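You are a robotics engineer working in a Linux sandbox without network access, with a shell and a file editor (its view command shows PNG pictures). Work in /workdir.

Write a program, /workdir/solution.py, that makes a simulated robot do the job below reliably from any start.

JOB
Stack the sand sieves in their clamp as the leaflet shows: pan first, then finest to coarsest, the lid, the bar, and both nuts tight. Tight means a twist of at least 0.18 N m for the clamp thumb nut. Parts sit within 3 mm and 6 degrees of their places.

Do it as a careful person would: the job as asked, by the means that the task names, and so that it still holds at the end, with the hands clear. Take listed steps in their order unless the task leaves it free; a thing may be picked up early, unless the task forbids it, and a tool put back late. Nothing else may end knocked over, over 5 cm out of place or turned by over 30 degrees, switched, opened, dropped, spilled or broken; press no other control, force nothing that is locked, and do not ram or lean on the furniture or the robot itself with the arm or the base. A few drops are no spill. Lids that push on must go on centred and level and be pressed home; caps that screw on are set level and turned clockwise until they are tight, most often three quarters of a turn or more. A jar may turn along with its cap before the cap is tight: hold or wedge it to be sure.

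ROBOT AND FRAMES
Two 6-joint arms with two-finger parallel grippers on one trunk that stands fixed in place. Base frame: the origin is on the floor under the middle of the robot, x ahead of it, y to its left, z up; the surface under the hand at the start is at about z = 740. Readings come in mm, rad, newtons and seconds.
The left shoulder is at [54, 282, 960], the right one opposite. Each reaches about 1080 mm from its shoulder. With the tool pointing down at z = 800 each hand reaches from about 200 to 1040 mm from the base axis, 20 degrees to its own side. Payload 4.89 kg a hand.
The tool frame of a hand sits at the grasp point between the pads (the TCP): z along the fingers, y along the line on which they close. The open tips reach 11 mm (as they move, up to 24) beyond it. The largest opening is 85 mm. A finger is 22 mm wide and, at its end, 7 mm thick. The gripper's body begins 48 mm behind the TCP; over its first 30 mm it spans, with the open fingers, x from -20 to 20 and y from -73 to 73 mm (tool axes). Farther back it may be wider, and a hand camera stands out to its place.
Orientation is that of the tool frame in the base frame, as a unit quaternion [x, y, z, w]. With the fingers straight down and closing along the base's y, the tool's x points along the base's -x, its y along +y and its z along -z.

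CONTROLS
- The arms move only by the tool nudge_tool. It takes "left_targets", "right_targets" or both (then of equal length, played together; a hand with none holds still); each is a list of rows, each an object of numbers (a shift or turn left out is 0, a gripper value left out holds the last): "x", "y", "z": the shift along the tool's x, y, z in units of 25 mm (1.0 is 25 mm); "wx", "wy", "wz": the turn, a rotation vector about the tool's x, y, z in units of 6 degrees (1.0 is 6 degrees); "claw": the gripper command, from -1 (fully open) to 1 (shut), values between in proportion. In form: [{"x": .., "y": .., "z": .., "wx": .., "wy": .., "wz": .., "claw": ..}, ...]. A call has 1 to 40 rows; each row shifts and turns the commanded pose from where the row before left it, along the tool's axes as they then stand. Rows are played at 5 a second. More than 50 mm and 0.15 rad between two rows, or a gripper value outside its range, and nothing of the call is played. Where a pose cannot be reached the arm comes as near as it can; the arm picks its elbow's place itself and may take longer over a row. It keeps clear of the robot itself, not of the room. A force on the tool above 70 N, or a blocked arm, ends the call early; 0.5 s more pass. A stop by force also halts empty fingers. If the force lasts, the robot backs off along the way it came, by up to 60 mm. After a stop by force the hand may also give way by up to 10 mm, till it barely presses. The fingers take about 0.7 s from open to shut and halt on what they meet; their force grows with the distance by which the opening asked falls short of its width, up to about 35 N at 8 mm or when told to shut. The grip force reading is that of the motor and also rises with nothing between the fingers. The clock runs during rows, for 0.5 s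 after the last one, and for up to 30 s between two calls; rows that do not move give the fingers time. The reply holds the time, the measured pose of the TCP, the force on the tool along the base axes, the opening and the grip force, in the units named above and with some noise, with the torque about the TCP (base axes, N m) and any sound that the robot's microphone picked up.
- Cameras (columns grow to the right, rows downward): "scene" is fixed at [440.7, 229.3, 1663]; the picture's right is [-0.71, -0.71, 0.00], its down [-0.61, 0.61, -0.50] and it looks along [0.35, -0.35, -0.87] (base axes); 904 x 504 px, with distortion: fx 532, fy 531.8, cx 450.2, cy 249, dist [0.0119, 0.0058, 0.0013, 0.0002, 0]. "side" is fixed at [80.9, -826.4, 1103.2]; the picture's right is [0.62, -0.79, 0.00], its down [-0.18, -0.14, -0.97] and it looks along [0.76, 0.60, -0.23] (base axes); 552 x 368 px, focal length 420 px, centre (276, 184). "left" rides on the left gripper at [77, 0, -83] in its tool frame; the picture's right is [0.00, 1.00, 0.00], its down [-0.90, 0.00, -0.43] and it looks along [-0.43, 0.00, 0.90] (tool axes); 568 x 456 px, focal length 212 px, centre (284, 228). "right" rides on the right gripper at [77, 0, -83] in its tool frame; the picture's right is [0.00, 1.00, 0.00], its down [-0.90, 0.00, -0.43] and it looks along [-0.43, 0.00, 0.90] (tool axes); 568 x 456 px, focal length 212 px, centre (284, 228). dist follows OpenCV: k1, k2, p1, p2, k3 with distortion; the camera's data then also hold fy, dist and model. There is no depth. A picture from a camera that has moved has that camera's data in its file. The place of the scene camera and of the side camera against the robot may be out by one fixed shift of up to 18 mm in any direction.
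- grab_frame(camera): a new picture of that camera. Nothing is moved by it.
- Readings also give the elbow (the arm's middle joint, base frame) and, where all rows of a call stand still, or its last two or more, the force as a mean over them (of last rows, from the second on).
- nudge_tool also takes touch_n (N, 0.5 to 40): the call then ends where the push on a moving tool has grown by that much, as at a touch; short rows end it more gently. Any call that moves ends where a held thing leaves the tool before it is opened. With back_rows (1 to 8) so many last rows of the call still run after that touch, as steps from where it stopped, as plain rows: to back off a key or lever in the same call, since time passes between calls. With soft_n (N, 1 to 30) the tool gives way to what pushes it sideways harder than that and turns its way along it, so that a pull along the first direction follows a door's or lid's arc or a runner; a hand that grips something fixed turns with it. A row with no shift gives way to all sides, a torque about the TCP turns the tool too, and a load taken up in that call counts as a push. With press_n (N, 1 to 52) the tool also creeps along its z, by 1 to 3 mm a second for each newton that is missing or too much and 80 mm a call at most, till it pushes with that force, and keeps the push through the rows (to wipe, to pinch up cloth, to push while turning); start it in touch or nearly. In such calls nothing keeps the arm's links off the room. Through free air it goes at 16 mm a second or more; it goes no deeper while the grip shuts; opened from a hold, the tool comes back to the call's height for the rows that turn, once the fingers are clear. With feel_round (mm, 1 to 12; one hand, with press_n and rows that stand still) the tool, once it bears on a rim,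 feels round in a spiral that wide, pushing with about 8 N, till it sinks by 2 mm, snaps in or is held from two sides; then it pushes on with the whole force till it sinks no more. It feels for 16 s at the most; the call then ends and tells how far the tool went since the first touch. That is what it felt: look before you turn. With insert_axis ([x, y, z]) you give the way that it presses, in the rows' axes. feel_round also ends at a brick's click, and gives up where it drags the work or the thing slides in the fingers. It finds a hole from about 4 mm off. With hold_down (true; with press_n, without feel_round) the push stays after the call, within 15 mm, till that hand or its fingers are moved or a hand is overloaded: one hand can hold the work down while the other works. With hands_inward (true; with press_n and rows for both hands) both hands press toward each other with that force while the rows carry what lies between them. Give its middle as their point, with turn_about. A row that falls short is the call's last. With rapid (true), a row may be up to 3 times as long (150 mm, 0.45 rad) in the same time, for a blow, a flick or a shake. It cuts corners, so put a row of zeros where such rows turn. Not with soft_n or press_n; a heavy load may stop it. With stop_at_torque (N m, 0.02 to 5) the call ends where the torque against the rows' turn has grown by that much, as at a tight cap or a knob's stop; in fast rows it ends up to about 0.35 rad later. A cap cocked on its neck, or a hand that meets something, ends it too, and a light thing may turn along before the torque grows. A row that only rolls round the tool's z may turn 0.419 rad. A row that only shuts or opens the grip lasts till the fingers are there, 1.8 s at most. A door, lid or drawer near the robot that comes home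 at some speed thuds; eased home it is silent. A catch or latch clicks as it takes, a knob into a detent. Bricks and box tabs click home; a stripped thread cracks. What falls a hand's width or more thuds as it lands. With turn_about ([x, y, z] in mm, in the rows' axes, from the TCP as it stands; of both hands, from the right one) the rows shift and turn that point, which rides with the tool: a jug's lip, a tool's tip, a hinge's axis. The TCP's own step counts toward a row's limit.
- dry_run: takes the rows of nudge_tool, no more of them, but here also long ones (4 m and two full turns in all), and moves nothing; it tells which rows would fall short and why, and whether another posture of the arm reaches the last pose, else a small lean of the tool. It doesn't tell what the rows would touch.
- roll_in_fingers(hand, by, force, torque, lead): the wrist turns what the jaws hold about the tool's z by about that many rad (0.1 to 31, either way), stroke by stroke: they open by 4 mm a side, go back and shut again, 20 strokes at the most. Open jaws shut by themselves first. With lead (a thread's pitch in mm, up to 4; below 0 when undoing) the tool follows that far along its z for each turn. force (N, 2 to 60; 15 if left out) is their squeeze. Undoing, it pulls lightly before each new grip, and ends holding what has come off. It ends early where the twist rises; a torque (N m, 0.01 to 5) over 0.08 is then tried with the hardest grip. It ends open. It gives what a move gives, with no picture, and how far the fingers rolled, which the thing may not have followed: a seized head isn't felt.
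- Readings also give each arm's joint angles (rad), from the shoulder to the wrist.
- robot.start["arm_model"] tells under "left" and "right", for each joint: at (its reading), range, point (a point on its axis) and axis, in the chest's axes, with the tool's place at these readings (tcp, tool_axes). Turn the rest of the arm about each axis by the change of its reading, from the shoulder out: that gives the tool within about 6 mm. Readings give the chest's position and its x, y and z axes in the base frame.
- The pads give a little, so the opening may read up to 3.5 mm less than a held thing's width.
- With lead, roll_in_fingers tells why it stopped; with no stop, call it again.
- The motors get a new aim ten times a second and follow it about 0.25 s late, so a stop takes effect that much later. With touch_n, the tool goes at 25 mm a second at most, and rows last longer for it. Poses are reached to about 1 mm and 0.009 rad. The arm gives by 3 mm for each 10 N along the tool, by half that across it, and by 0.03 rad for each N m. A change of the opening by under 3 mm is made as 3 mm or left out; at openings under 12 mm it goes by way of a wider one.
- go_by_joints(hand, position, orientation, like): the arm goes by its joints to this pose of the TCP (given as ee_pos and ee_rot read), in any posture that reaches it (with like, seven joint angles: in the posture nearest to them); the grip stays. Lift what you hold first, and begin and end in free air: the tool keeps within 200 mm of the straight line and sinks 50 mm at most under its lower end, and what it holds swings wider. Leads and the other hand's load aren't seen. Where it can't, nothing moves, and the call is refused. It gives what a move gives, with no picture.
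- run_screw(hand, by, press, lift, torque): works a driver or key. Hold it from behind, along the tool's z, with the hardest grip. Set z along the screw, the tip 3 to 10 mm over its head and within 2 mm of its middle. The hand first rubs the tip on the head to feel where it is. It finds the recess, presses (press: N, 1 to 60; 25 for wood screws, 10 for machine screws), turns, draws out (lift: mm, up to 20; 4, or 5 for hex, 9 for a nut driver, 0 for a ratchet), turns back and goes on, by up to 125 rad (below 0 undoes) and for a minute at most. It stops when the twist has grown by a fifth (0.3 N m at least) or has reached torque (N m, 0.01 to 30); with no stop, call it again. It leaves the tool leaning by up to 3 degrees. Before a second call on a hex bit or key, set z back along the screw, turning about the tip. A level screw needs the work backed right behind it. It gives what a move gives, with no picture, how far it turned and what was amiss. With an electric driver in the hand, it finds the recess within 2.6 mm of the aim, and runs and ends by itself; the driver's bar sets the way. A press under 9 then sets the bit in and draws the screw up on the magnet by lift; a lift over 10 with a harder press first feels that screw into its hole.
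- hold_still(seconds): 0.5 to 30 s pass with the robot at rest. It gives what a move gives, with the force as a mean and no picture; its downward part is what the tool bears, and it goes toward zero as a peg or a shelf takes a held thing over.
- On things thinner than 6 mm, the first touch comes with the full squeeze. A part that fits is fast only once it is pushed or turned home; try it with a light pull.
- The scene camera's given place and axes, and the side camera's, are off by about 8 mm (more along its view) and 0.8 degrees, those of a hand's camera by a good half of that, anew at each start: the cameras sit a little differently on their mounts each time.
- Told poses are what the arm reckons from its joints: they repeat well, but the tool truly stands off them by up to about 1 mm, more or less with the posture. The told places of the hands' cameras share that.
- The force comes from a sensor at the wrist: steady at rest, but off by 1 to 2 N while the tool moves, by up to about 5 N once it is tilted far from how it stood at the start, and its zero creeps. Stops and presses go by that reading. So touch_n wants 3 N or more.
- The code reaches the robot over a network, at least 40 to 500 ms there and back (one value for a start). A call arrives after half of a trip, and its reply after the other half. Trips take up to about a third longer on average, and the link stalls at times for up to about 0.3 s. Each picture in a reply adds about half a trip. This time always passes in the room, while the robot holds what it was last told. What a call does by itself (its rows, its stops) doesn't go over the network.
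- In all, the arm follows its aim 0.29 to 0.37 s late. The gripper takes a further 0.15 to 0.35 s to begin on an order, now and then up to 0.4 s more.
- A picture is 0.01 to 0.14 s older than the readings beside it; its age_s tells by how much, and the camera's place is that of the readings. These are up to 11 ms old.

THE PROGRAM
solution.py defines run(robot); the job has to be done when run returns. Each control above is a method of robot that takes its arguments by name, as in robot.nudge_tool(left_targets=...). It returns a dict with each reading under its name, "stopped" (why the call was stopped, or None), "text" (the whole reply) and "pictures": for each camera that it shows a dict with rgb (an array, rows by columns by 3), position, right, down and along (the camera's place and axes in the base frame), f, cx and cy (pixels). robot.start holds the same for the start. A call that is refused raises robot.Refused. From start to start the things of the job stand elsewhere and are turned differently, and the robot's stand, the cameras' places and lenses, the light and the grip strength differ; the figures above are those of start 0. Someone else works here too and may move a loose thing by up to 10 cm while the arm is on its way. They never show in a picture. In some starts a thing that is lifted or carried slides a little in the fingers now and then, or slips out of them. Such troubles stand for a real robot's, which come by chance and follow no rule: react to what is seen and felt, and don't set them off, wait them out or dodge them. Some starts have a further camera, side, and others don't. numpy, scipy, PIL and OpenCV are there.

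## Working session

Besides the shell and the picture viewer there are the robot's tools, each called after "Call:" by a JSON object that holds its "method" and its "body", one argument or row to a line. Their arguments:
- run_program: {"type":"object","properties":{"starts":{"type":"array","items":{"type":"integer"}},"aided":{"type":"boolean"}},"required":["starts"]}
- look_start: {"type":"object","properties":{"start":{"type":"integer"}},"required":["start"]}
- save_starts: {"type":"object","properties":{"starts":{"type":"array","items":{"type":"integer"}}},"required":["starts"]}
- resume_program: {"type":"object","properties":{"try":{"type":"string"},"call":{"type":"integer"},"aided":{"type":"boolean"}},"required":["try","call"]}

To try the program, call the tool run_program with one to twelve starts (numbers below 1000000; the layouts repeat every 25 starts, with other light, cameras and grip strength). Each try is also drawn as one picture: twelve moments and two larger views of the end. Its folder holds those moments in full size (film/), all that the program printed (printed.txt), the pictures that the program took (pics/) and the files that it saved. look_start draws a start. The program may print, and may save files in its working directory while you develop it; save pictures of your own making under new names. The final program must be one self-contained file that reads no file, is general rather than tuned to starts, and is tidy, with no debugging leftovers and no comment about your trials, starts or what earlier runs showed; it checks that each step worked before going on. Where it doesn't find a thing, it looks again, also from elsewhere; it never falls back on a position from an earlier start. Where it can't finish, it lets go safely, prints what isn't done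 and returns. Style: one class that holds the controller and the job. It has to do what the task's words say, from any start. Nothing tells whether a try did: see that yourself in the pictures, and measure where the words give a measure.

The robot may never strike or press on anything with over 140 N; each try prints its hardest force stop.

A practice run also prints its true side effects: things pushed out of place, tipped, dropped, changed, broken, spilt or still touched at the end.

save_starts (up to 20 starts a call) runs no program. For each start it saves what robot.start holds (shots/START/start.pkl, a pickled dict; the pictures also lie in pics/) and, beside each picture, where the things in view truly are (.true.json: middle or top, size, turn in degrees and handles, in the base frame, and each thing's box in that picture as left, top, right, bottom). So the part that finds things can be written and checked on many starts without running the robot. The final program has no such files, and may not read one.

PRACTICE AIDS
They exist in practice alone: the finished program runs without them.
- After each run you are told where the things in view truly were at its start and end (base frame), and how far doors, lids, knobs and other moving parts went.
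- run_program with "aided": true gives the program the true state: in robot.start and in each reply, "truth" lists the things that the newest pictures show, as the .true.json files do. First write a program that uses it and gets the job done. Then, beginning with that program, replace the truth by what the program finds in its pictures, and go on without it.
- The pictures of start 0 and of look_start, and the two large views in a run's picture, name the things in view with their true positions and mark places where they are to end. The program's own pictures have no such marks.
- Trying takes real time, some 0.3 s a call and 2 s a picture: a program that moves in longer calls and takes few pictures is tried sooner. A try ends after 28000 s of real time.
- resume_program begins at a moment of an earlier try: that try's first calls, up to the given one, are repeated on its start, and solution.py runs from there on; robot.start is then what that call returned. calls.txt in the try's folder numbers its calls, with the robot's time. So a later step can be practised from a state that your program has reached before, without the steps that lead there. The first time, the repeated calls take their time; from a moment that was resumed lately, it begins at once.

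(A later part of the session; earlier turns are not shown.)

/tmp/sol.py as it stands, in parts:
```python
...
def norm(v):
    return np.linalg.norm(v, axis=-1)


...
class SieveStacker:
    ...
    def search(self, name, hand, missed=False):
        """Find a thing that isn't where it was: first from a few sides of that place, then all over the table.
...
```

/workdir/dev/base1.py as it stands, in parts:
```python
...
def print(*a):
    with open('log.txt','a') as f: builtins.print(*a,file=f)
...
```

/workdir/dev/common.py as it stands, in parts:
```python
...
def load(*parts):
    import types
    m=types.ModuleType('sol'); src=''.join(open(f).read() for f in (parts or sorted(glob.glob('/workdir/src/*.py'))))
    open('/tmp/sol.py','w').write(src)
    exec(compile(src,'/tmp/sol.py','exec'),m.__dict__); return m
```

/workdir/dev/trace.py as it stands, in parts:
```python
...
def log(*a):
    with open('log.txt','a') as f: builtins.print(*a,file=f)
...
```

```bash
cd /workdir && cat src/e_nuts.py; cat dev/trace.py; cat dev/offs.py; cat dev/ed.py
```

```text
    # ------------------------------------------------------------------ the nuts

    def share_rods(self):
        """Give each nut the rod that is the easier to bring it to."""
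        def cost(name, side):
            transfer = self.plan(name, self.rod(side) + self.stack_height() * UP)
            return transfer.cost if transfer else 1e3

        side = min((1, -1), key=lambda s: cost(NUTS[0], s) + cost(NUTS[1], -s))
        self.nuts = {name: Record(name=name, side=s, turned=0.0) for name, s in zip(NUTS, (side, -side))}

    def plan_strokes(self, nut):
        """Choose the hand, its lean and the range of yaws with which a nut on its rod is turned."""
        nut.origin = self.place_of(nut.name)
        yaws, choices = np.arange(-170.0, 171, 10), []
        for hand in HANDS:
            costs = self.site_costs(hand, nut.name, nut.origin, yaws, (0, 40), ("table", "plate", "stack", "rod"))
            for grasp, row in zip(self.grasps(nut.name), costs):
                choices += [(grasp.cost + row[i:i + n + 1].mean() + 30 / n, hand, grasp.pose, yaws[i + n], 10.0 * n)
                            for n in range(4, 19) for i in range(len(yaws) - n)]
        cost, nut.hand, nut.grasp, nut.first_yaw, nut.span = min(choices, key=lambda choice: choice[0])
        if not np.isfinite(cost):
            raise RuntimeError(f"no hand can turn the {nut.name}")

    @staticmethod
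    def nut_pose(nut, yaw=0.0):
        """Where a nut should be after the turns that it has had."""
        return nut.origin + max(0.0, FREE_TURNS - nut.turned / 360) * THREAD_PITCH * UP, spin(yaw)

    def nut_tool(self, nut, yaw):
        return compose(self.nut_pose(nut, yaw), nut.grasp)

    def reach_nut(self, nut):
        """Look where a nut is on its rod, and bring the open fingers down round it."""
        hand = nut.hand
        for _ in range(5):
            self.make_way_for(hand)
            self.travel(hand, raised(self.nut_tool(nut, nut.first_yaw), 35), HOLDS["nut"].opening)
            pose = self.sight(self.snap(hand), nut.name, self.nut_pose(nut), ON_ROD)
            if pose is None:
                self.search("clamp", hand)
                self.plan_strokes(nut)
                hand = nut.hand
                continue
            nut.origin[:2], nut.gap = pose[0][:2], pose[0][2] - nut.origin[2]
            goal = self.nut_tool(nut, nut.first_yaw)
            self.move(hand, goal, 5, touch_n=8)
            if norm(self.pose(hand)[0] - goal[0]) < 4:
                return
            self.rise(hand, 30)
        raise RuntimeError(f"can't get at the {nut.name}")

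    def stroke(self, nut, angle, step=8.0, **options):
        """Swing back with open fingers, grip the nut and turn it clockwise. Tells whether the fingers kept it."""
        hand = nut.hand
        yaw = yaw_of(self.aim[hand][1] @ nut.grasp[1].T)
        if self.gap(hand) < HOLDS["nut"].release:
            arc = [self.nut_tool(nut, y) for y in np.linspace(yaw, nut.first_yaw, int(abs(nut.first_yaw - yaw) / 8) + 2)]
            self.play(hand, [self.aim[hand]] + self.line(self.aim[hand], arc[0]) + arc[1:], HOLDS["nut"].opening)
        self.settle(hand, self.nut_tool(nut, nut.first_yaw))
        pivot, axes = inverse(nut.grasp)
        count = int(angle / step) + 1
        row = dict(zip(("wx", "wy", "wz"), (-axes[:, 2] * angle / count / 6).tolist()))
        self.state = self.robot.nudge_tool(**{hand + "_targets": [{"claw": 1}] + [row] * count},
                                           turn_about=pivot.tolist(), **options)
        self.aim[hand] = self.pose(hand)
        if not HOLDS["nut"].gap[0] < self.gap(hand) < HOLDS["nut"].gap[1]:
            return False
        nut.turned += nut.first_yaw - yaw_of(self.pose(hand)[1] @ axes)
        return True

    def quit_nut(self, nut):
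        pose = self.aim[nut.hand]
        self.play(nut.hand, [pose] * 2 + self.line(pose, raised(pose, 35), 20), HOLDS["nut"].opening)

    def run_down(self, nut):
        """Run a nut from the tip of its rod down to just over the bar."""
        self.plan_strokes(nut)
        for _ in range(25):
            left = 360 * (FREE_TURNS - 0.4) - nut.turned
            if left < 60:
                return
            self.reach_nut(nut)
            strokes = int(np.ceil(left / nut.span))
            for _ in range(strokes):
                if not self.stroke(nut, left / strokes, soft_n=2) or norm(self.force(nut.hand)) > 10:
                    break
            self.quit_nut(nut)
        raise RuntimeError(f"the {nut.name} doesn't run down its rod")

    def tighten(self):
        """Turn the nuts in turn, a third of a turn at a time so that the bar stays level, till both hold twice running.

        The pads slide on a nut that is tight, so it can't be overdone. A short slow stroke then tries its twist.
        """
        held = 0
        for visit in range(24):
            nut = self.nuts[NUTS[1 - visit % 2]]
            self.reach_nut(nut)
            strokes = int(np.ceil(110 / nut.span))
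            gripped = all(self.stroke(nut, 110 / strokes, soft_n=2) for _ in range(strokes))
            gripped = gripped and self.stroke(nut, 30, 2.0, stop_at_torque=TIGHT_TWIST)
            held = held + 1 if gripped and "torque" in str(self.state["stopped"]) and nut.gap < 3 else 0
            self.quit_nut(nut)
            if held >= (4 if visit < 12 else 2):
                return
        raise RuntimeError("the nuts didn't come tight")

    # ------------------------------------------------------------------ the job

    def assemble(self):
        for name in PARTS[len(self.stacked):]:
            if name == NUTS[0]:
                self.share_rods()
            self.install(name)
            if name in NUTS:
                self.run_down(self.nuts[name])
        self.tighten()

    def clear_away(self, hand):
        """Set down what the hand still holds, and take it out of the way."""
        try:
            if self.load[hand]:
                self.put_aside(hand)
            self.park(hand)
        except (RuntimeError, self.robot.Refused) as trouble:
            print(f"The {hand} hand isn't clear: {trouble}.")

    def work(self):
        try:
            self.take_stock()
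            self.assemble()
            print(f"The sieves are stacked, and both nuts held against a twist of {TIGHT_TWIST} N m.")
        except (RuntimeError, self.robot.Refused) as trouble:
            left = [name for name in PARTS if name not in self.stacked]
            print(f"Not done: {trouble}. Not in place: {', '.join(left) or 'nothing'}. The nuts are not known to be tight.")
        for hand in HANDS:
            self.clear_away(hand)


def run(robot):
    SieveStacker(robot).work()


import pickle, builtins, time, traceback
NAMES={'catch pan':'pan','blue sieve':'blue','green sieve':'green','yellow sieve':'yellow','red sieve':'red','sieve lid':'lid','clamp bar':'bar','sieve clamp':'clamp'}
def log(*a):
    with open('log.txt','a') as f: builtins.print(*a,file=f)
def r1(v,n=1): return np.round(v,n).tolist()
class X(SieveStacker):
    n=0; calls=0; truth=None
    def __init__(s,robot): super().__init__(s.wrap(robot))
    def wrap(s,robot):
        class R:
            def __getattr__(q,k):
                f=getattr(robot,k)
                if k in('start','Refused'): return f
                def g(**kw):
                    s.calls+=1; r=f(**kw)
                    if k=='grab_frame':
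                        s.truth=r.get('truth'); s.last=dict(r['pictures'][kw['camera']],cam=kw['camera'])
                    return r
                return g
        return R()
    def L(s,*a): log('[%d t%.0f p%d]'%(s.calls,s.state['t'],s.n-1),*a)
    def snap(s,hand):
        v=super().snap(hand); d=s.last
        d.update(tag=sys._getframe(1).f_code.co_name+' '+(s.load[hand].name if s.load[hand] else ''),read={k:x for k,x in s.state.items() if k.startswith(('left_','right_'))},truth=s.truth,stacked=list(s.stacked),
                 mem=dict(shape=dict(s.shape),parts=dict(s.parts),clamp=s.clamp,mount=dict(s.mount),table_tint=dict(s.table_tint),load={h:l and Record(**vars(l)) for h,l in s.load.items()}))
        pickle.dump(d,open('p%03d.pkl'%s.n,'wb')); s.n+=1
        return v
    def play(s,hand,poses,opening=None,free=True,**o):
        r=super().play(hand,poses,opening,free,**o)
        if 'feel_round' in o: s.L('   feel',[l[:160] for l in s.state['text'].split('\n') if 'touch' in l or 'felt' in l])
        elif r and not('touch_n' in o and o['touch_n']<4.5): s.L('   STOP',sys._getframe(2).f_code.co_name,str(r)[:110],'F',s.state[hand+'_ft_force'],'gap',s.gap(hand))
        snd=[l[:120] for l in s.state['text'].split('\n') if 'sound' in l.lower() or 'heard' in l.lower() or 'microphone' in l.lower()]
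        if snd: s.L('   SOUND',snd)
        return r
    def travel(s,hand,goal,opening=None):
        r=super().travel(hand,goal,opening)
        if r=='no clear way': s.L('   NOWAY',sys._getframe(1).f_code.co_name,hand,r1(s.aim[hand][0],0),r1(goal[0],0))
        return r
    def register(s,things):
        r=super().register(things); s.L('register',' '.join('%s(%.0f,%.0f)%.2f'%(t.name[:3]+t.shape[10:]*(t.name=='bar'),*t.pose[0][:2],t.share) for t in things)); return r
    def plan(s,name,origin):
        t0=time.time(); p=super().plan(name,origin)
        s.L('PLAN',name,p and (p.hand,'lean',p.lean,round(p.pick_yaw),round(p.place_yaw),p.spot is not None and r1(p.spot[:2],0),'cost %.1f'%p.cost),'%.1fs'%(time.time()-t0)); return p
    def sight(s,view,name,pose,spread,reach=12):
        th=Record(name=name,shape=s.shape[name],pose=pose,spread=spread); s.fit([view],[th],(reach,4,2)); ok=s.belief(th, 0.5) > 0.05
        d=compose(inverse(pose),th.pose); who=sys._getframe(1).f_code.co_name
        tr=[t for t in s.truth or [] if NAMES.get(t['name'])==name or (name in NUTS and 'nut' in t['name'])]
        t=tr and min(tr,key=lambda t:norm(vec(*t['centre'])-pose[0]))
        if (not ok and not(name=='clamp' and th.hits==0 and 'bar' in s.stacked)) or norm(d[0])>2.5 or (who=='leave' and (abs(d[0][2])>2 or tilt_of(th.pose[1])>2 or th.share<.55)) or VERBOSE:
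            s.L('   see',who,name,'OK' if ok else 'NO','q%.2f n%d'%(th.share,th.hits),'d',r1(d[0]),r1(np.degrees(turn_vector(d[1]))),'at',r1(th.pose[0]),'tilt %.1f'%tilt_of(th.pose[1]),*(['true',t['centre'],t['tilt'],t['yaw']] if t else []))
        return th.pose if ok else None
    def true(s,name,near):
        tr=[t for t in s.truth or [] if NAMES.get(t['name'])==name or (name in NUTS and 'nut' in t['name'])]
        return tr and min(tr,key=lambda t:norm(vec(*t['centre'])-near))
    def err(s,name,pose):
        t=s.true(name,pose[0]); return ('err',r1(placed(pose,vec(0,0,t['size'][2]/2))-t['centre'],0),'tilt %.0f/%s'%(tilt_of(pose[1]),t['tilt'])) if t else ()
    def search(s,name,hand,**k):
        s.L('SEARCH',name,sys._getframe(1).f_code.co_name,'gap',s.gap(hand)); super().search(name,hand,**k)
        if name in s.parts: s.L('   found',r1(s.parts[name][0],0),*s.err(name,s.parts[name]))
    def check_load(s,hand):
        a=s.held_pose(hand); n=s.load[hand].name; r=super().check_load(hand)
        if r is not None:
            b=s.held_pose(hand); d=compose(inverse(a),b); e=s.err(n,b)
            if VERBOSE or norm(d[0])>3.5 or (e and norm(e[1])>3.5): s.L('   held',sys._getframe(1).f_code.co_name,n,'d',r1(d[0]),'%.0f'%tilt_of(d[1]),*e)
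        return r
    def right_nut(s,hand): s.L('TURNOVER'); super().right_nut(hand)
    def right_bar(s,hand): s.L('RIGHTBAR',s.shape['bar']); super().right_bar(hand)
    def lay_out(s,hand,*a):
        r=super().lay_out(hand,*a); s.L('   site',r and (r1(r[0],0),round(yaw_of(r[1])))); return r
    def sight_part(s,view,name):
        r=super().sight_part(view,name)
        if r and name in NUTS:
            t=s.true(name,r[0]); up=s.shape[name]!=name
            if up or (t and t['tilt']>5): s.L('   collar',up,'lean %.0f'%tilt_of(view.tool[1]@DOWN),*s.err(name,r))
        return r
    def put_aside(s,hand): s.L('ASIDE',sys._getframe(1).f_code.co_name); return super().put_aside(hand)
    def lower(s,hand,depth,touch=3.5):
        super().lower(hand,depth,touch); n=s.load[hand].name
        s.L('   lowered',n,r1(s.held_pose(hand)[0]-s.place_of(n)),'F',s.state[hand+'_ft_force'],'gap',s.gap(hand))
    def centre(s,hand):
        a=(s.held_pose(hand)[0]-s.clamp[0])[:2]; super().centre(hand); n=s.load[hand].name
        if n in (*RINGS,'lid'): s.L('   lowered-centre',n,r1(a),r1((s.held_pose(hand)[0]-s.clamp[0])[:2]),'F',s.state[hand+'_ft_force'])
    def plan_strokes(s,nut): super().plan_strokes(nut); s.L('STROKES',nut.name,nut.hand,'lean %.0f'%tilt_of(nut.grasp[1]@DOWN),nut.first_yaw,nut.span)
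    def stroke(s,nut,a,*b,**o):
        t=nut.turned; r=super().stroke(nut,a,*b,**o); F=s.force(nut.hand)
        tw=s.tw(nut)-nut.tw0
        if b: s.tests=getattr(s,'tests','')+('%.0f'%(nut.turned-t) if s.state['stopped'] else '-')+'(%.0f,%.0f,y%s) '%(100*s.twl,100*tw,nut.ty)
        s.twl=tw
        if VERBOSE or not r or (not b and (s.state['stopped'] or abs(nut.turned-t-a)>5)) or norm(F)>14: s.L('   stroke %s %.0f of %.0f -> %.0f'%(nut.name[:3],nut.turned-t,a,nut.turned),'h%.1f'%nut.gap,'F',r1(F,0),s.gap(nut.hand),str(s.state['stopped']).split(':')[-1][:22])
        return r
    def tw(s,nut): return (s.torque(nut.hand)+np.cross((s.pose(nut.hand)[0]-nut.origin)/1000,s.force(nut.hand)))[2]
    def reach_nut(s,nut):
        super().reach_nut(nut); nut.tw0=s.tw(nut); t=s.true(nut.name,nut.origin); nut.ty=t and int(t['yaw'])
    def dump(s,tag):
        d={k:v for k,v in vars(s).items() if k not in('robot','state','last','truth')}
        d['clutter']=d['clutter'].astype(np.float16); d['margin']=d['margin'].astype(np.float16)
        pickle.dump(d,open('state_%d.pkl'%s.calls,'wb'))
    def install(s,name): s.dump(name); return super().install(name)
    def run_down(s,nut): s.dump('r'); return super().run_down(nut)
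    def tighten(s): s.dump('t'); s.L('TIGHTEN'); return super().tighten()
def revive(robot,path):
    s=X.__new__(X); vars(s).update(pickle.load(open(path,'rb'))); s.clutter=s.clutter.astype(np.float32); s.margin=s.margin.astype(float)
    s.shape=getattr(s,'shape',{n:n for n in ('clamp',*PARTS)}); s.robot=s.wrap(robot); s.state=robot.start; s.n=0; s.calls=getattr(s,'calls',0)
    return s
import sys
VERBOSE=False
def run(robot):
    s=X(robot); t0=time.time()
    try: s.work()
    except Exception: log(traceback.format_exc()); raise
    s.L('END',len(s.stacked),getattr(s,'tests',''),'%.0fs'%(time.time()-t0))
import pickle,glob,os,sys,numpy as np
NAMES={'catch pan':'pan','blue sieve':'blue','green sieve':'green','yellow sieve':'yellow','red sieve':'red','sieve lid':'lid','clamp bar':'bar','sieve clamp':'clamp'}
mx=[]
for run in sorted(os.listdir('../runs')):
    if run[:3] not in sys.argv[1:]: continue
    off={}
    for f in sorted(glob.glob(f'../runs/{run}/p[0-9]*.pkl'))[-8:]:
        d=pickle.load(open(f,'rb')); T={NAMES.get(t['name']):t for t in d['truth'] or []}
        if 'clamp' in T:
            for n in d['stacked']:
                if n in T: off[n]=np.array(T[n]['centre'][:2])-T['clamp']['centre'][:2]
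    if off:
        m=max(np.linalg.norm(o) for o in off.values()); mx.append(m)
        print(run,' '.join('%s(%d,%d)'%(n[0],*o) for n,o in off.items()),'max %.1f'%m)
print(np.round(np.percentile(mx,[50,90,100]),1))
import glob
def sub(*pairs,files=None):
    files=files or sorted(glob.glob('/workdir/src/*.py'))
    for a,b in pairs:
        hit=[f for f in files for _ in range(open(f).read().count(a))]
        if len(hit)!=1: print('FAILED',len(hit),repr(a[:90])); continue
        s=open(hit[0]).read(); open(hit[0],'w').write(s.replace(a,b))
def between(f,a,b,new):
    f='/workdir/src/'+f; s=open(f).read(); open(f,'w').write(s[:s.index(a)]+new+s[s.index(b):])
```

```bash
cd /workdir && cat src/c_vision.py
```

```text
    # ------------------------------------------------------------------ seeing

    @staticmethod
    def told_pose(picture):
        axes = np.column_stack([picture[key] for key in ("right", "down", "along")])
        return vec(*picture["position"]), Rotation.from_matrix(axes).as_matrix()

    def snap(self, hand):
        """A picture from a hand's camera, with its tints (log of red and of blue over green) and what the hand hides."""
        picture = self.robot.grab_frame(camera=hand)["pictures"][hand]
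        image = cv2.GaussianBlur(picture["rgb"].astype(np.float32), (0, 0), 0.6)
        logs, told = np.log(image + 6), self.told_pose(picture)
        view = Record(hand=hand, told=told, tool=compose(told, inverse(self.eye[hand])), image=image,
                      tint=logs[..., ::2] - logs[..., 1:2], focal=picture["f"], centre=vec(picture["cx"], picture["cy"]))
        view.clear = np.zeros(image.shape[:2], np.float32)
        view.clear[3:-3, 3:-3] = 1
        for corners in self.hand_hulls(self.gap(hand)):
            self.blot(view.clear, view, placed(view.tool, corners))
        view.beyond, load = view.clear.copy(), self.load[hand]
        if load:
            top = self.outline(self.shape[load.name])[:, :3] * (1.06, 1.06, 1)
            self.blot(view.beyond, view, placed(compose(view.tool, load.seat), np.vstack([top, top * (1, 1, 0)])))
        return view

    @staticmethod
    def hand_hulls(opening):
        """Corner points, in the tool frame, of convex pieces that cover the gripper as its camera sees it."""
        half, tip = opening / 2, tip_reach(opening)
        pieces = [[(12, half - 1, tip + 1), (12, half + 8, tip + 1), (12, half + 15, tip - 10),
                   (12, half + 17, tip - 45), (12, half - 1, tip - 45)],
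                  [(20, half + 2, tip - 38), (20, half + 20, tip - 38), (20, 26, -90), (20, 2, -90)],
                  [(14, half + 18, tip - 40), (14, half + 32, tip - 42), (14, 62 + 0.3 * half, -78), (14, 20, -95)],
                  [(22, 0, -50), (22, 36, -50), (38, 42, -80), (38, 0, -80)]]
        return [vec(*[(sx * x, sy * y, z) for x, y, z in piece for sx in (-1, 1)]) for piece in pieces for sy in (-1, 1)]

    def camera(self, view):
        return shifted(view.told, self.mount[view.hand])

    def project(self, view, points):
        position, axes = self.camera(view)
        local = (points - position) @ axes
        return (view.centre + view.focal * local[..., :2] / local[..., 2:].clip(5)).clip(-9999, 9999)

    def blot(self, mask, view, corners):
        cv2.fillConvexPoly(mask, cv2.convexHull(self.project(view, corners).round().astype(np.int32)), 0)

    @staticmethod
    @cache
    def outline(name):
        """A thing's edges, as rows of a point, the way the edge runs there, and its sort."""
        def arc(radius, z, count, x=0.0, sort=STEP):
            return np.column_stack([circle(radius, z, count, x), np.cross(UP, circle(1, 0, count)), np.full(count, sort)])

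        def frame(half, z, corner, spacing, sort=STEP, x=0.0, y=0.0):
            return np.array([[*spin(90.0 * quarter) @ (out, s, z) + (x, y, 0), *spin(90.0 * quarter)[:, 1], sort]
                             for quarter, (out, along) in enumerate((half, half[::-1]) * 2)
                             for s in np.linspace(corner - along, along - corner, int(2 * along / spacing) + 2)])

        ends, feet = (-ROD_OFFSET, ROD_OFFSET), (-FOOT_OFFSET, FOOT_OFFSET)
        if name in RINGS:
            walls = [(50.0, 7.3)] + [(49.9, 12.8)] * (name != "pan")
            edges = [arc(49.0, RING_HEIGHT, 72, sort=GLINT)] + [arc(*wall, 48, sort=WALL) for wall in walls]
        elif name == "lid":
            edges = [arc(LID_RADIUS - 0.4, LID_TOP, 72)]
        elif name == "bar":
            edges = [frame(BAR_HALF, BAR_TOP, 3, 5), frame(BAR_HALF, BAR_UNDERSIDE, 3, 8, WALL)]
            edges += [arc(3.7, BAR_TOP, 8, x) for x in ends]
        elif name == BAR_ON_SIDE:
            edges = [frame((BAR_HALF[0], (BAR_TOP - BAR_UNDERSIDE) / 2), 2 * BAR_HALF[1], 3, 5)]
            edges += [frame((FOOT_HALF, BAR_UNDERSIDE / 2), 2 * BAR_HALF[1], 2, 3, x=x, y=-BAR_TOP / 2) for x in feet]
        elif name == BAR_ON_BACK:
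            edges = [frame(BAR_HALF, BAR_TOP - BAR_UNDERSIDE, 3, 5)]
            edges += [arc(3.7, BAR_TOP - BAR_UNDERSIDE, 8, x) for x in ends]
            edges += [frame((FOOT_HALF, BAR_HALF[1]), BAR_TOP, 2, 3, x=x) for x in feet]
        elif name in NUTS:
            edges = [arc(NUT_RADIUS - 0.6, NUT_HEIGHT, 24), arc(ROD_RADIUS, NUT_HEIGHT, 8)]
        elif name == NUT_UPTURNED:
            head = NUT_HEIGHT - COLLAR_HEIGHT
            edges = [arc(NUT_RADIUS - 0.6, head, 24), arc(ROD_RADIUS, NUT_HEIGHT, 8), arc(COLLAR_RADIUS, head, 16, sort=WALL)]
        else:
            edges = [frame(PLATE_HALF, PLATE_TOP, 14, 6), arc(47.6, PLATE_TOP, 36)]
            edges += [arc(7.0, PLATE_TOP + 2.5, 8, x) for x in ends]
        return np.vstack(edges)

    def in_sight(self, view, thing):
        """Those of a thing's edge points that the picture shows."""
        model = self.outline(thing.shape)
        points, load = placed(thing.pose, model[:, :3]), self.load[view.hand]
        back = unit(self.camera(view)[0] - points)
        facing = (back * (np.cross(model[:, 3:6], UP) @ thing.pose[1].T)).sum(1)
        seen = sample(view.clear if load and load.name == thing.name else view.beyond, self.project(view, points)) > 0.99
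        seen &= (model[:, 6] != WALL) | (facing * view.focal / norm(self.camera(view)[0] - points) > 0.45)
        rays = points[:, None] + back[:, None] * np.arange(4.0, 200, 6)[:, None]
        for block in self.obstacles(thing.name):
            if block[0] not in ("plate", "rod", *NUTS) and norm((block[1][0] - thing.pose[0])[:2]) < 250 and seen.any():
                seen[seen] = self.distance(rays[seen], block).min(1) > -1
        return model[seen]

    def match(self, view, thing, reach):
        """Find a thing's edges within reach (pixels) of where they should show.

        Gives how far off each is, how distinct it is, and how it moves with the camera's and the thing's pose.
        """
        model = self.in_sight(view, thing)
        if len(model) < 12:
            return None
        points = placed(thing.pose, model[:, :3])
        pixels = self.project(view, points)
        normals = unit(self.project(view, placed(thing.pose, model[:, :3] + model[:, 3:6])) - pixels) @ [[0, 1], [-1, 0]]
        steps = np.arange(-reach - 4, reach + 4.1, 0.5)
        colour = sample(view.image, pixels[:, None] + steps[:, None] * normals[:, None])
        change = colour[:, 5:-3] - colour[:, 3:-5]
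        edge = np.hypot(change.mean(-1), 3 * change.std(-1))
        gold = colour @ vec((0.5, 0.5, -0.4), (0.6, 0.6, -1.2)).T
        line = (gold[:, 4:-4] - np.maximum(gold[:, :-8], gold[:, 8:])).max(-1).clip(0)
        strength = np.where(model[:, 6:] == GLINT, line, edge) / (colour.mean((1, 2))[:, None] + 30)
        steps, rows = steps[4:-4], np.arange(len(model))
        shifts = np.stack(np.meshgrid(*[np.arange(-reach, reach + 0.1, 0.5)] * 2), -1).reshape(-1, 2)
        shifts = shifts[norm(shifts) <= reach]
        across = shifts @ normals.T
        votes = np.tanh(strength / 0.15)[rows, np.round(2 * (across - steps[0])).astype(int)].mean(1)
        near = strength * np.exp(-0.5 * ((steps - across[np.argmax(votes)][:, None]) / min(2.0, 1 + reach / 4)) ** 2)
        k = np.argmax(near, 1).clip(2, len(steps) - 3)
        k += np.argmax([strength[rows, k + i] for i in (-1, 0, 1)], 0) - 1
        before, peak, after = (strength[rows, k + i] for i in (-1, 0, 1))
        offset = steps[k] + 0.25 * (after - before) / (2 * peak - before - after).clip(1e-6)
        weight = np.tanh(peak / 0.08) ** 2 * (peak >= np.maximum(before, after))
        position, axes = self.camera(view)
        local = (points - position) @ axes
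        slope = np.column_stack([normals, -(normals * local[:, :2]).sum(1) / local[:, 2]]) * view.focal / local[:, 2:]
        own = slope @ axes.T @ thing.pose[1]
        return Record(offset=offset.clip(steps[0], steps[-1]), weight=weight, model=model, pixels=pixels, normals=normals,
                      slopes=np.hstack([-slope, np.cross(slope, local), own, np.cross(model[:, :3], own)]))

    def fit(self, views, things, reaches, calibrate=False):
        """Move the things, and if asked the cameras on their mounts, till their edges lie on those in the pictures.

        Each thing has a name, a shape, a pose and how far each of its six freedoms may be off. It is
        given the number and the share of its edge points that were found.
        """
        spread = np.concatenate([2 * (ON_MOUNT if calibrate else (1e-6,) * 6)] + [t.spread for t in things])
        moved = np.zeros(len(spread))
        for reach in reaches:
            found = [(view, i, self.match(view, thing, reach)) for view in views for i, thing in enumerate(things)]
            found = [entry for entry in found if entry[2]]
            step = np.zeros(len(spread))
            for width in (reach, reach / 2, reach / 4, 0, 0, 0):
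                normal, pull = np.diag(spread ** -2.0), -moved / spread ** 2
                for view, i, edges in found:
                    columns = np.r_[6 * HANDS.index(view.hand) + np.arange(6), 12 + 6 * i + np.arange(6)]
                    edges.miss = edges.offset - edges.slopes @ step[columns]
                    weighted = edges.slopes.T * edges.weight / (1 + (edges.miss / max(width, 0.6)) ** 2) ** 2
                    normal[np.ix_(columns, columns)] += weighted @ edges.slopes
                    pull[columns] += weighted @ edges.offset
                step = np.linalg.solve(normal, pull)
            moved += step
            for i, hand in enumerate(HANDS):
                self.mount[hand] = self.mount[hand] + step[6 * i:6 * i + 6]
            for i, thing in enumerate(things):
                thing.pose = shifted(thing.pose, step[12 + 6 * i:18 + 6 * i])
                hits = np.concatenate([[0.0]] + [e.weight * (abs(e.miss) < 1.0) for _, j, e in found if j == i])
                thing.share, thing.hits = hits.mean(), hits.sum()
        return found

    # ------------------------------------------------------------------ finding things

    def tints(self, view, points):
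        """The tints at these points against the table's own, and whether the points are near and in the clear."""
        pixels = self.project(view, points)
        seen = (sample(view.beyond, pixels) > 0.99) & (norm(points - view.told[0]) < 640)
        return sample(view.tint, pixels) - self.table_tint.get(view.hand, 0), seen

    def overhead(self, views, height):
        """For each cell at a height over the table: how many views show it, as bare table, and as grey."""
        counts = np.zeros((3, *CELLS.shape[:2]), np.float32)
        for view in views:
            tint, seen = self.tints(view, CELLS + height * UP)
            counts += [seen, seen & (norm(tint) < 0.16), seen & (norm(tint - GREY) < 0.16)]
        return counts

    def likeness(self, views, kind):
        """How well a kind of thing fills its outline at each cell, with bare table round it; and its best yaw there."""
        half, radius, height, depth = SHAPES[kind]
        seen, bare, grey = self.overhead(views, height)
        size = int((np.hypot(*half) + radius + 18) / CELL)
        patch = np.stack(np.meshgrid(*[CELL * np.arange(-size, size + 1)] * 2, 0, indexing="ij"), -1)[:, :, 0]

        def share(counts, kernel):
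            kernel = (kernel / kernel.sum()).astype(np.float32)
            hits, total = (cv2.filter2D(c, -1, kernel, borderType=cv2.BORDER_CONSTANT) for c in (counts, seen))
            return hits / np.maximum(total, 0.6)

        yaws, scores = np.arange(0.0, 180, 5 if half[0] else 180), []
        for yaw in yaws:
            out = self.distance(patch, (kind, (np.zeros(3), spin(yaw)), half, radius, np.inf))
            inside = share(seen - bare if kind == "ring" else grey, (out > -depth) & (out < -2))
            scores.append(inside * share(bare, (out > 5) & (out < 16)))
        return np.max(scores, 0), yaws[np.argmax(scores, 0)]

    def identify(self, views, pose):
        """What a round thing may be: pan or lid if its floor is brass, else the sieve with a band of that colour."""
        wall, floor, band = [], [], circle(RING_RADIUS - 1, 21, 72)
        for view in views:
            eye = placed(inverse(pose), self.camera(view)[0])
            facing = (unit(eye - band) * circle(1, 0, 72)).sum(1) > 0.28
            for found, points, good in ((wall, band, facing), (floor, circle(24, 10, 24), unit(eye)[2] > 0.65)):
                tint, seen = self.tints(view, placed(pose, points))
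                found += list(tint[seen & good])
        if len(floor) < 6:
            return []
        if np.median(floor, 0)[1] < BRASS:
            return ["pan", "lid"]
        votes = sorted((sum(norm(tint - colour) < 0.38 for tint in wall), name) for name, colour in BANDS.items())
        return [votes[-1][1]] if votes[-1][0] > 4 + 3 * votes[-2][0] else []

    def detect(self, views, calibrate=False):
        """Find the clamp and the parts that lie on the table, as far as the views show them; the surest first."""
        things, vacant = [], np.ones(CELLS.shape[:2], bool)
        maps = {kind: self.likeness(views, kind) for kind in SHAPES}
        for kind, count, least in (("clamp", 1, 0.3), ("bar", 1, 0.55), ("ring", 7, 0.3), ("bar", 1, 0.3), ("nut", 4, 0.3)):
            score, yaws = maps[kind]
            for _ in range(count):
                cell = np.unravel_index(np.argmax(score * vacant), score.shape)
                if score[cell] * vacant[cell] < least:
                    break
                pose = (CELLS[cell], spin(yaws[cell]))
                name = NUTS[0] if kind == "nut" else kind
                lies = [(name, 0)] + [(BAR_ON_BACK, 0), (BAR_ON_SIDE, 0), (BAR_ON_SIDE, 180)] * (kind == "bar")
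                things += [Record(kind=kind, name=name, shape=shape, pose=(pose[0], pose[1] @ spin(yaw)), spread=ON_TABLE)
                           for shape, yaw in lies]
                vacant &= self.distance(CELLS, (kind, pose, *SHAPES[kind][:2], np.inf)) > 12
                score *= norm(CELLS - pose[0]) > (80 if kind == "ring" else 25)
        for reaches, in_doubt in (((9, 5, 2), [RINGS[1]]), ((4, 2, 2), [])):
            rings = [Record(**{**vars(thing), "name": name, "shape": name}) for thing in things if thing.kind == "ring"
                     for name in self.identify(views, thing.pose) or in_doubt]
            things = [thing for thing in things if thing.kind != "ring"] + rings
            self.fit(views, things, reaches, calibrate)
            things.sort(key=lambda thing: -self.belief(thing) * (20 if thing.name == "pan" else 1))  # a pan passes for a lid
            things = [thing for i, thing in enumerate(things)
                      if all(norm(thing.pose[0] - surer.pose[0]) > 25 for surer in things[:i])]
        return [thing for thing in things if self.belief(thing) > 0]

    @staticmethod
    def belief(thing, least=0.7):
        """Above zero if enough of a fitted thing's edges were found; those of a ring are the faintest."""
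        return thing.share * (thing.hits > 10) - {"ring": 0.33, "nut": least - 0.12}.get(kind_of(thing.name), least)

    def fits(self, views, name, guesses, spread, reaches=(12, 4, 2), margin=0.05):
        """Fit a thing from each of these poses; gives the fits that the pictures bear out."""
        things = [Record(name=name, shape=self.shape[name], pose=guess, spread=spread) for guess in guesses]
        for thing in things:
            self.fit(views, [thing], reaches)
        return [thing for thing in things if self.belief(thing, 0.5) > margin]

    def sight(self, view, name, pose, spread, reach=12):
        """The pose of a thing that should be at about this pose, or None if the picture doesn't show it there."""
        found = self.fits([view], name, [pose], spread, (reach, 4, 2))
        return found[0].pose if found else None

    def sight_part(self, view, name):
        """The pose of a loose part from close by. A nut whose face isn't plain lies collar up."""
        spread = ON_STACK if tilt_of(self.parts[name][1]) > 0.2 else ON_TABLE
        if name in NUTS:
            self.shape[name] = name
        pose = self.sight(view, name, self.parts[name], spread)
        if pose and name == "lid" and np.median(self.tints(view, placed(pose, circle(6, KNOB_TOP, 12)))[0][:, 1]) < BRASS:
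            return None  # no knob to take it by
        if pose is None or name not in NUTS:
            return pose
        face = placed(pose, np.vstack([circle(radius, NUT_HEIGHT, 24) for radius in (6, 7.5, 9)]))
        dark, middle = np.percentile(sample(view.image, self.project(view, face)).mean(-1), (3, 50))
        self.shape[name] = NUT_UPTURNED if dark < 0.73 * middle else name
        return self.sight(view, name, pose, spread)

    def sight_fallen(self, views, name, radius):
        """The pose of a part that may lie on or against other things, within a radius of where it is taken to be."""
        (origin, rotation), steps = self.parts[name], np.arange(-radius, radius + 1, 20.0)
        spots = origin + vec(*[(x, y, 0) for x in steps for y in steps if np.hypot(x, y) <= radius])
        tops = np.max([block[4] * (self.distance(spots, block) < 0) for block in self.obstacles(name)], 0)
        spots = np.vstack([spots + 8 * UP, (spots + np.outer(tops, UP))[tops > 12]])
        guesses = [(spot, rotation @ spin(yaw)) for spot in spots for yaw in ((-24, -12, 0, 12, 24) if name == "bar" else (0,))]

        def plausible(thing):
            return self.has_room(thing) and (name not in (*RINGS, "lid") or name in (self.identify(views, thing.pose) or PARTS))

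        found = self.fits(views, name, guesses, LEVEL if name in NUTS else ASKEW, (10, 6, 4, 2), -0.1)
        best = max(filter(plausible, found), key=lambda thing: thing.hits, default=None)
        if best and name not in NUTS:
            top = self.outline(name)[0, 2] * UP
            guesses = [compose(best.pose, (top - turn(tip) @ top, turn(tip))) for tip in (*circle(0.2, 0, 8), *circle(0.4, 0, 8))]
            best = max([best] + self.fits(views, name, guesses, ASKEW, (6, 4, 2, 2), 0), key=lambda thing: thing.hits)
        return best.pose if best and self.belief(best) > -0.07 and tilt_of(best.pose[1]) < 45 else None

    def has_room(self, thing):
        """Whether what looks like a part isn't just a piece of something else."""
        return all(self.distance(thing.pose[0] + NUT_HEIGHT * UP, block) > 3
                   for block in self.obstacles(thing.name) if block[0] not in NUTS)

    def register(self, things):
        """Take note of what was found on the table; gives the names."""
        taken = self.stacked + [load.name for load in self.load.values() if load]
        noted = []
        for thing in things:
            if thing.name == "clamp" and "clamp" not in noted:
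                if self.clamp and self.clamp[1][:, 0] @ thing.pose[1][:, 0] < 0:
                    thing.pose = (thing.pose[0], spin(180.0) @ thing.pose[1])
                self.clamp = thing.pose
            elif thing.name not in (*NUTS, *taken, *noted):
                self.parts[thing.name], self.shape[thing.name] = thing.pose, thing.shape
            else:
                continue
            noted.append(thing.name)
        nuts = [thing.pose for thing in things if thing.name in NUTS][:2]
        pairs = [(norm(self.parts[name][0] - pose[0]) if name in self.parts else 150.0, name, i)
                 for name in NUTS if name not in taken for i, pose in enumerate(nuts)]
        for _, name, i in sorted(pairs):
            if name not in noted and nuts[i]:
                self.parts[name], nuts[i] = nuts[i], None
                noted.append(name)
        return noted

    def map_table(self, views):
        """Note how far each cell is from the table's edge, and how far each spot over it is from other things on it."""
        seen, bare, _ = self.overhead(views, 0)
        known = np.min([self.distance(CELLS, block) for block in self.obstacles()], 0) < 30
        labels = ndimage.label(ndimage.binary_opening(bare > 0.25 * seen, iterations=2) | known)[0]
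        top = labels == 1 + np.argmax(np.bincount(labels.ravel())[1:])
        self.margin = CELL * ndimage.distance_transform_edt(np.pad(top, 1))[1:-1, 1:-1]
        hull = cv2.fillConvexPoly(np.zeros(top.shape, np.uint8), cv2.convexHull(cv2.findNonZero(np.uint8(top))), 1)
        layers = [ndimage.binary_opening(ndimage.binary_erosion(hull, iterations=6) & ~top & (seen > 0), iterations=2)]
        for height in np.arange(1, 8) * LAYER:
            layers.append(layers[-1] & (self.overhead(views, height - LAYER / 2)[1] == 0))
        solid = np.stack(layers + [np.zeros_like(top)] * 5, -1)
        if solid.any():
            self.clutter = ndimage.distance_transform_edt(~solid, (CELL, CELL, LAYER)).astype(np.float32)

    @staticmethod
    def look_up(grid, points):
        index = np.round((points - CELLS[0, 0]) / (CELL, CELL, LAYER)).astype(int)
        return grid[tuple(index[..., i].clip(0, size - 1) for i, size in enumerate(grid.shape))]
```

```bash
cd /workdir/dev && for r in 034 035 036 037 038 039; do echo == $r; timeout 20 python3 offs.py $r 2>&1 | cut -c1-200; done
```

```text
== 034
034_start200 p(0,-1) b(0,-1) g(0,-1) y(0,-1) r(0,0) l(0,-1) max 1.0
034_start201 p(-1,0) b(-1,0) g(-1,0) y(-1,0) r(-1,-1) l(-1,0) b(-1,0) max 1.4
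034_start202 p(1,-1) b(1,-1) g(2,0) y(1,-1) max 2.0
034_start203 p(-1,0) b(-1,0) g(1,1) y(2,1) max 2.2
034_start204 p(0,0) b(-1,0) g(-1,0) y(-1,0) r(-1,0) l(-2,1) max 2.2
034_start205 p(0,0) b(0,0) g(0,0) y(0,0) r(-1,1) l(-1,1) b(0,-1) max 1.4
034_start206 p(1,0) b(1,0) g(1,-1) y(1,-2) r(1,-2) l(1,-3) max 3.2
034_start208 p(0,0) b(0,0) g(0,0) y(0,-1) r(0,-1) l(-1,-1) b(0,-1) max 1.4
034_start209 p(0,-1) max 1.0
034_start210 p(0,-1) b(0,-1) g(0,0) y(0,0) r(0,1) l(1,0) b(0,0) max 1.0
034_start211 p(0,-1) b(0,-1) g(0,0) y(0,-1) r(1,-2) l(1,-3) b(1,0) max 3.2
034_start212 p(-1,0) b(-1,1) g(0,0) y(0,0) r(-1,0) l(-1,0) b(0,0) max 1.4
[1.4 3.1 3.2]
== 035
035_start204 p(0,0) b(-1,0) g(-1,0) y(-1,0) r(-1,0) l(-2,1) max 2.2
[2.2 2.2 2.2]
== 036
036_start204 p(0,0) b(-1,0) g(-1,0) y(-1,0) r(-1,0) l(-2,1) max 2.2
[2.2 2.2 2.2]
== 037
037_start200 p(0,-1) b(0,-1) g(0,0) y(0,0) r(0,-1) l(0,-2) max 2.0
037_start202 p(1,0) b(1,0) g(0,0) y(0,-1) r(-1,0) l(0,0) max 1.0
037_start203 p(-1,1) b(-1,0) g(-1,0) y(0,0) r(-1,0) l(-2,0) max 2.0
037_start206 p(0,-1) b(0,0) g(1,-1) y(0,0) r(0,1) l(0,1) max 1.4
037_start209 p(0,-1) b(0,-1) g(0,-1) y(0,-1) r(0,-1) l(-1,-1) max 1.4
037_start211 p(0,1) b(1,0) g(1,0) y(0,0) r(-1,-1) l(-1,-1) max 1.4
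[1.4 2.  2. ]
== 038
038_start300 p(-1,-1) b(-1,0) g(-1,0) y(0,0) r(-1,0) l(0,1) b(0,0) max 1.4
038_start301 p(0,0) b(-1,0) g(0,0) y(0,0) r(-1,-1) l(0,-1) b(0,0) max 1.4
038_start302 p(1,0) b(1,0) g(0,0) y(-1,-1) r(-1,-1) l(-1,0) b(0,0) max 1.4
038_start303 p(0,1) b(0,1) g(1,0) y(0,0) r(0,0) l(0,0) b(0,0) max 1.0
038_start304 p(-1,0) b(-1,1) g(-1,0) y(-1,0) r(-1,0) l(-2,0) b(-1,0) max 2.0
038_start305 p(-1,0) b(-1,0) g(-1,1) y(-2,1) r(-1,1) l(-1,0) b(-1,1) max 2.2
038_start306 p(0,0) b(0,0) g(-1,-1) y(-2,0) r(0,-1) l(0,0) b(-1,0) max 2.0
038_start307 p(1,1) b(0,0) g(0,0) y(0,0) r(0,0) l(-1,0) b(0,0) max 1.4
038_start308 p(0,1) b(0,1) g(0,0) y(-1,0) r(-1,0) l(-1,1) b(0,0) max 1.4
038_start309 p(0,1) b(0,1) g(0,1) y(-1,1) r(0,1) l(0,0) b(-1,1) max 1.4
038_start310 p(-1,0) b(0,0) g(0,0) y(0,0) r(1,-1) l(0,1) b(0,-1) max 1.4
038_start311 p(1,-1) b(1,-2) g(0,-1) y(0,-1) r(-1,-1) l(0,-1) b(1,-1) max 2.2
[1.4 2.2 2.2]
== 039
039_start312 p(-1,1) b(0,0) g(-1,1) y(0,0) r(0,-1) l(0,-1) b(1,0) max 1.4
039_start313 p(-1,0) b(-1,0) g(-1,0) y(0,0) r(0,0) l(0,0) b(-1,-1) max 1.4
039_start314 p(-1,0) b(0,0) g(-1,-1) y(-1,0) r(-1,0) l(0,-1) b(0,-1) max 1.4
039_start315 p(-1,0) b(0,0) g(-1,0) y(-1,1) r(-1,0) l(-1,0) b(-1,0) max 1.4
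039_start316 p(0,1) b(-1,1) g(-1,1) y(0,1) r(0,1) l(0,1) b(-1,1) max 1.4
039_start317 p(1,1) b(1,0) g(0,1) y(0,1) r(0,0) l(1,0) b(0,0) max 1.4
039_start318 p(0,0) b(1,0) g(2,0) y(2,0) r(3,0) l(3,-1) b(0,0) max 3.2
039_start319 p(-1,-1) b(-1,0) g(0,0) y(0,0) r(-1,0) l(-1,-1) b(-1,0) max 1.4
039_start330 p(0,0) b(0,0) g(0,0) y(0,0) r(0,1) l(0,0) b(0,0) max 1.0
039_start332 p(-1,0) b(-1,-1) g(-1,-1) y(-1,-1) r(-1,-1) l(-1,0) b(-1,-1) max 1.4
039_start337 p(0,0) b(0,1) g(-1,1) y(0,0) r(0,0) l(0,1) b(0,1) max 1.4
039_start341 p(0,0) b(1,0) g(0,0) y(-1,0) r(-1,0) l(0,0) b(0,0) max 1.0
[1.4 1.4 3.2]
```

```bash
cd /workdir && grep -h "lowered" runs/039_start318/log.txt | cut -c1-150; echo; python3 - <<'E'
import glob,re,numpy as np,collections
D=collections.defaultdict(list)
for f in sorted(glob.glob('runs/03[789]*/log.txt')):
    for l in open(f):
        m=re.search(r'lowered-centre (\w+) (\[.*?\]) (\[.*?\]) F (\[.*?\])',l)
        if m: D[m[1]].append((np.linalg.norm(eval(m[2])),np.linalg.norm(eval(m[3])),f[14:17]))
for k,v in D.items():
    print(k,np.round(np.percentile([a for a,b,c in v],[50,75,90,100]),1),np.round(np.percentile([b for a,b,c in v],[50,75,90,100]),1),[(c,round(a,1)) for a,b,c in v if a>2])
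E
cat dev/offs2.py
```

```text
[47 t91 p16]    lowered pan [-0.3, -0.4, -2.0] F [0.8, 1.2, 0.7] gap 3.3
[49 t93 p17]    lowered-centre pan [-0.3, -0.2] [-0.3, -0.2] F [0.8, 1.1, 1.2]
[77 t138 p23]    lowered blue [-0.4, -0.2, -0.9] F [0.8, 0.5, 0.5] gap 4.1
[79 t140 p24]    lowered-centre blue [-0.6, 0.2] [-0.6, 0.2] F [0.4, 0.5, 0.2]
[102 t180 p30]    lowered green [-0.3, 0.3, -1.0] F [-0.6, 0.7, 1.1] gap 3.3
[105 t183 p31]    lowered-centre green [-0.8, 0.9] [-0.4, -0.2] F [0.2, 1.3, 0.4]
[147 t252 p41]    lowered yellow [-187.0, 441.1, -93.8] F [-1.4, 0.2, -1.2] gap 4.8
[168 t292 p46]    lowered yellow [0.5, 0.2, -2.2] F [0.6, 0.8, 1.5] gap 4.1
[170 t294 p47]    lowered-centre yellow [-0.2, 0.2] [-0.2, 0.2] F [0.3, 0.7, 2.0]
[196 t332 p53]    lowered red [-0.7, -0.2, -1.3] F [0.2, 0.2, 0.5] gap 4.4
[199 t334 p54]    lowered-centre red [-1.1, -0.0] [-0.3, -0.4] F [-0.3, 0.3, 0.1]
[231 t380 p60]    lowered lid [0.2, 0.0, 0.2] F [-0.9, -0.7, -0.4] gap 23.7
[235 t385 p61]    lowered-centre lid [-2.7, -0.5] [0.4, -0.1] F [-2.4, -0.8, -1.2]

pan [0.5 0.7 0.7 0.8] [0.4 0.6 0.7 0.8] []
blue [0.5 0.8 0.9 1.2] [0.4 0.5 0.6 0.6] []
green [0.6 0.9 1.1 1.2] [0.4 0.6 0.6 0.8] []
yellow [0.5 0.8 0.9 1.3] [0.4 0.5 0.6 0.9] []
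red [0.7 1.  1.2 1.6] [0.5 0.6 0.7 0.9] []
lid [0.5 0.6 1.2 2.7] [0.4 0.6 0.7 1. ] [('318', np.float64(2.7))]
from inh import *
def one(run):
    out=[]; prev=None
    for f in sorted(glob.glob(f'../runs/{run}/p[0-9]*.pkl')):
        k=int(f[-7:-4]); d=pickle.load(open(f,'rb'))
        if d['tag'].startswith('leave') and prev[1]['tag'].startswith('check_load'):
            name=prev[1]['tag'].split(' ',1)[1]
            if name in (*RINGS,'lid'):
                S,v=at(run,prev[0]); load=S.load[v.hand]; hp=S.sight(v,name,compose(v.tool,load.seat),IN_HAND); c0=S.clamp[0].copy()
                t0=truth(v.d,name,c0); tc=truth(v.d,'clamp',c0)
                S,v=at(run,k); S.parts.setdefault(name,(S.place_of(name),np.eye(3))); S.watch_clamp(v); p=S.sight(v,name,S.parts[name],ON_STACK); t1=truth(v.d,name,c0)
                q=S.sight(v,name,S.parts[name],(3,3,.5,1e-6,1e-6,1e-6))
                if p and hp and t0 and t1 and tc and q:
                    tc=vec(*tc['centre'][:2])
                    out.append((run,name,v.hand,v.tool[1],(hp[0]-c0)[:2],vec(*t0['centre'][:2])-tc,(p[0]-S.clamp[0])[:2],(q[0]-S.clamp[0])[:2],vec(*t1['centre'][:2])-tc,c0[:2]-tc,S.clamp[0][:2]-tc))
        prev=(k,d)
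    return out
if __name__=='__main__':
    runs=[r for r in sorted(os.listdir('../runs')) if r[:3] in sys.argv[1:]]
    R=sum(Pool(4).map(one,runs),[]); pickle.dump(R,open('/tmp/offs.pkl','wb'))
    for kind in ('ring','lid'):
      rs=[r for r in R if kind_of(r[1])==kind]
      for lab,f in (('held',lambda r:r[4]-r[5]),('left',lambda r:r[6]-r[8]),('left-level',lambda r:r[7]-r[8]),('release',lambda r:r[8]-r[5]),('clamp0',lambda r:r[9]),('clamp1',lambda r:r[10])):
        e=np.array([f(r) for r in rs]); et=np.array([vec(*f(r),0)@spin(yaw_of(r[3]@DOWN)) for r in rs])[:,:2]
        print(kind,lab,len(e),'base',e.mean(0),e.std(0),'tool',et.mean(0),et.std(0),'max %.1f'%norm(e).max())
    for r in R:
        if r[0][-3:] in('206','211','203'): print(r[0][-3:],r[1],r[2][0],'%.0f'%yaw_of(r[3]@DOWN),*r[4:])
```

```bash
cd /workdir/dev && python3 - <<'E'
import pickle,glob,numpy as np
NAMES={'catch pan':'pan','blue sieve':'blue','green sieve':'green','yellow sieve':'yellow','red sieve':'red','sieve lid':'lid','clamp bar':'bar','sieve clamp':'clamp'}
for f in sorted(glob.glob('../runs/039_start318/p[0-9]*.pkl'))[14:72]:
    d=pickle.load(open(f,'rb')); T={NAMES.get(t['name']):t for t in d['truth'] or []}
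    if 'clamp' in T and (d['tag'].startswith('leave') ):
        c=np.array(T['clamp']['centre'][:2])
        print(f[-7:-4],d['tag'],c,np.round(d['mem']['clamp'][0][:2],1),' '.join('%s(%d,%d)'%(n[0],*(T[n]['centre'][:2]-c)) for n in NAMES.values() if n in T and np.abs(T[n]['centre'][:2]-c).max()<9))
E
timeout 500 python3 offs2.py 038 039 | cut -c1-200
```

```text
018 leave  [ 887. -342.] [ 888.1 -340.3] p(0,0) c(0,0)
025 leave  [ 887. -342.] [ 888.2 -340.3] p(0,0) b(0,1) c(0,0)
032 leave  [ 887. -342.] [ 888.1 -340.6] p(0,0) b(0,0) g(0,-1) c(0,0)
048 leave  [ 887. -342.] [ 887.9 -340.6] p(0,0) b(0,0) g(0,0) y(0,0) c(0,0)
055 leave  [ 887. -342.] [ 888.  -340.6] p(0,0) b(0,0) g(0,0) y(0,0) r(0,-1) c(0,0)
062 leave  [ 887. -342.] [ 888.3 -340.7] p(0,0) b(1,0) g(2,-1) y(3,-1) r(3,-1) l(4,-1) c(0,0)
069 leave  [ 887. -342.] [ 887.9 -340.5] p(0,0) b(1,0) g(2,-1) y(3,-1) r(3,-1) l(4,-1) b(1,1) c(0,0)
ring held 120 base [0.34 0.1 ] [0.58 0.62] tool [ 0.3  -0.04] [0.57 0.66] max 1.8
ring left 120 base [0.44 0.1 ] [0.57 0.54] tool [ 0.34 -0.12] [0.51 0.65] max 2.0
ring left-level 120 base [0.27 0.1 ] [0.46 0.49] tool [0.25 0.03] [0.45 0.51] max 1.5
ring release 120 base [ 0.05 -0.11] [0.56 0.53] tool [ 0.06 -0.08] [0.53 0.56] max 2.8
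ring clamp0 120 base [-0.19  0.33] [0.64 0.69] tool [0.15 0.5 ] [0.62 0.61] max 2.8
ring clamp1 120 base [-0.21  0.3 ] [0.63 0.66] tool [0.11 0.45] [0.62 0.6 ] max 2.7
lid held 23 base [0.17 0.11] [0.44 0.54] tool [0.21 0.12] [0.5  0.47] max 1.4
lid left 23 base [0.26 0.01] [0.44 0.44] tool [ 0.26 -0.01] [0.47 0.4 ] max 1.3
lid left-level 23 base [0.33 0.07] [0.42 0.46] tool [ 0.35 -0.02] [0.47 0.4 ] max 1.3
lid release 23 base [-0.09  0.26] [0.28 0.61] tool [-0.04  0.22] [0.48 0.49] max 2.2
lid clamp0 23 base [-0.3   0.24] [0.49 0.57] tool [-0.26  0.34] [0.54 0.48] max 1.6
lid clamp1 23 base [-0.26  0.19] [0.54 0.62] tool [-0.27  0.27] [0.6  0.52] max 1.7
```

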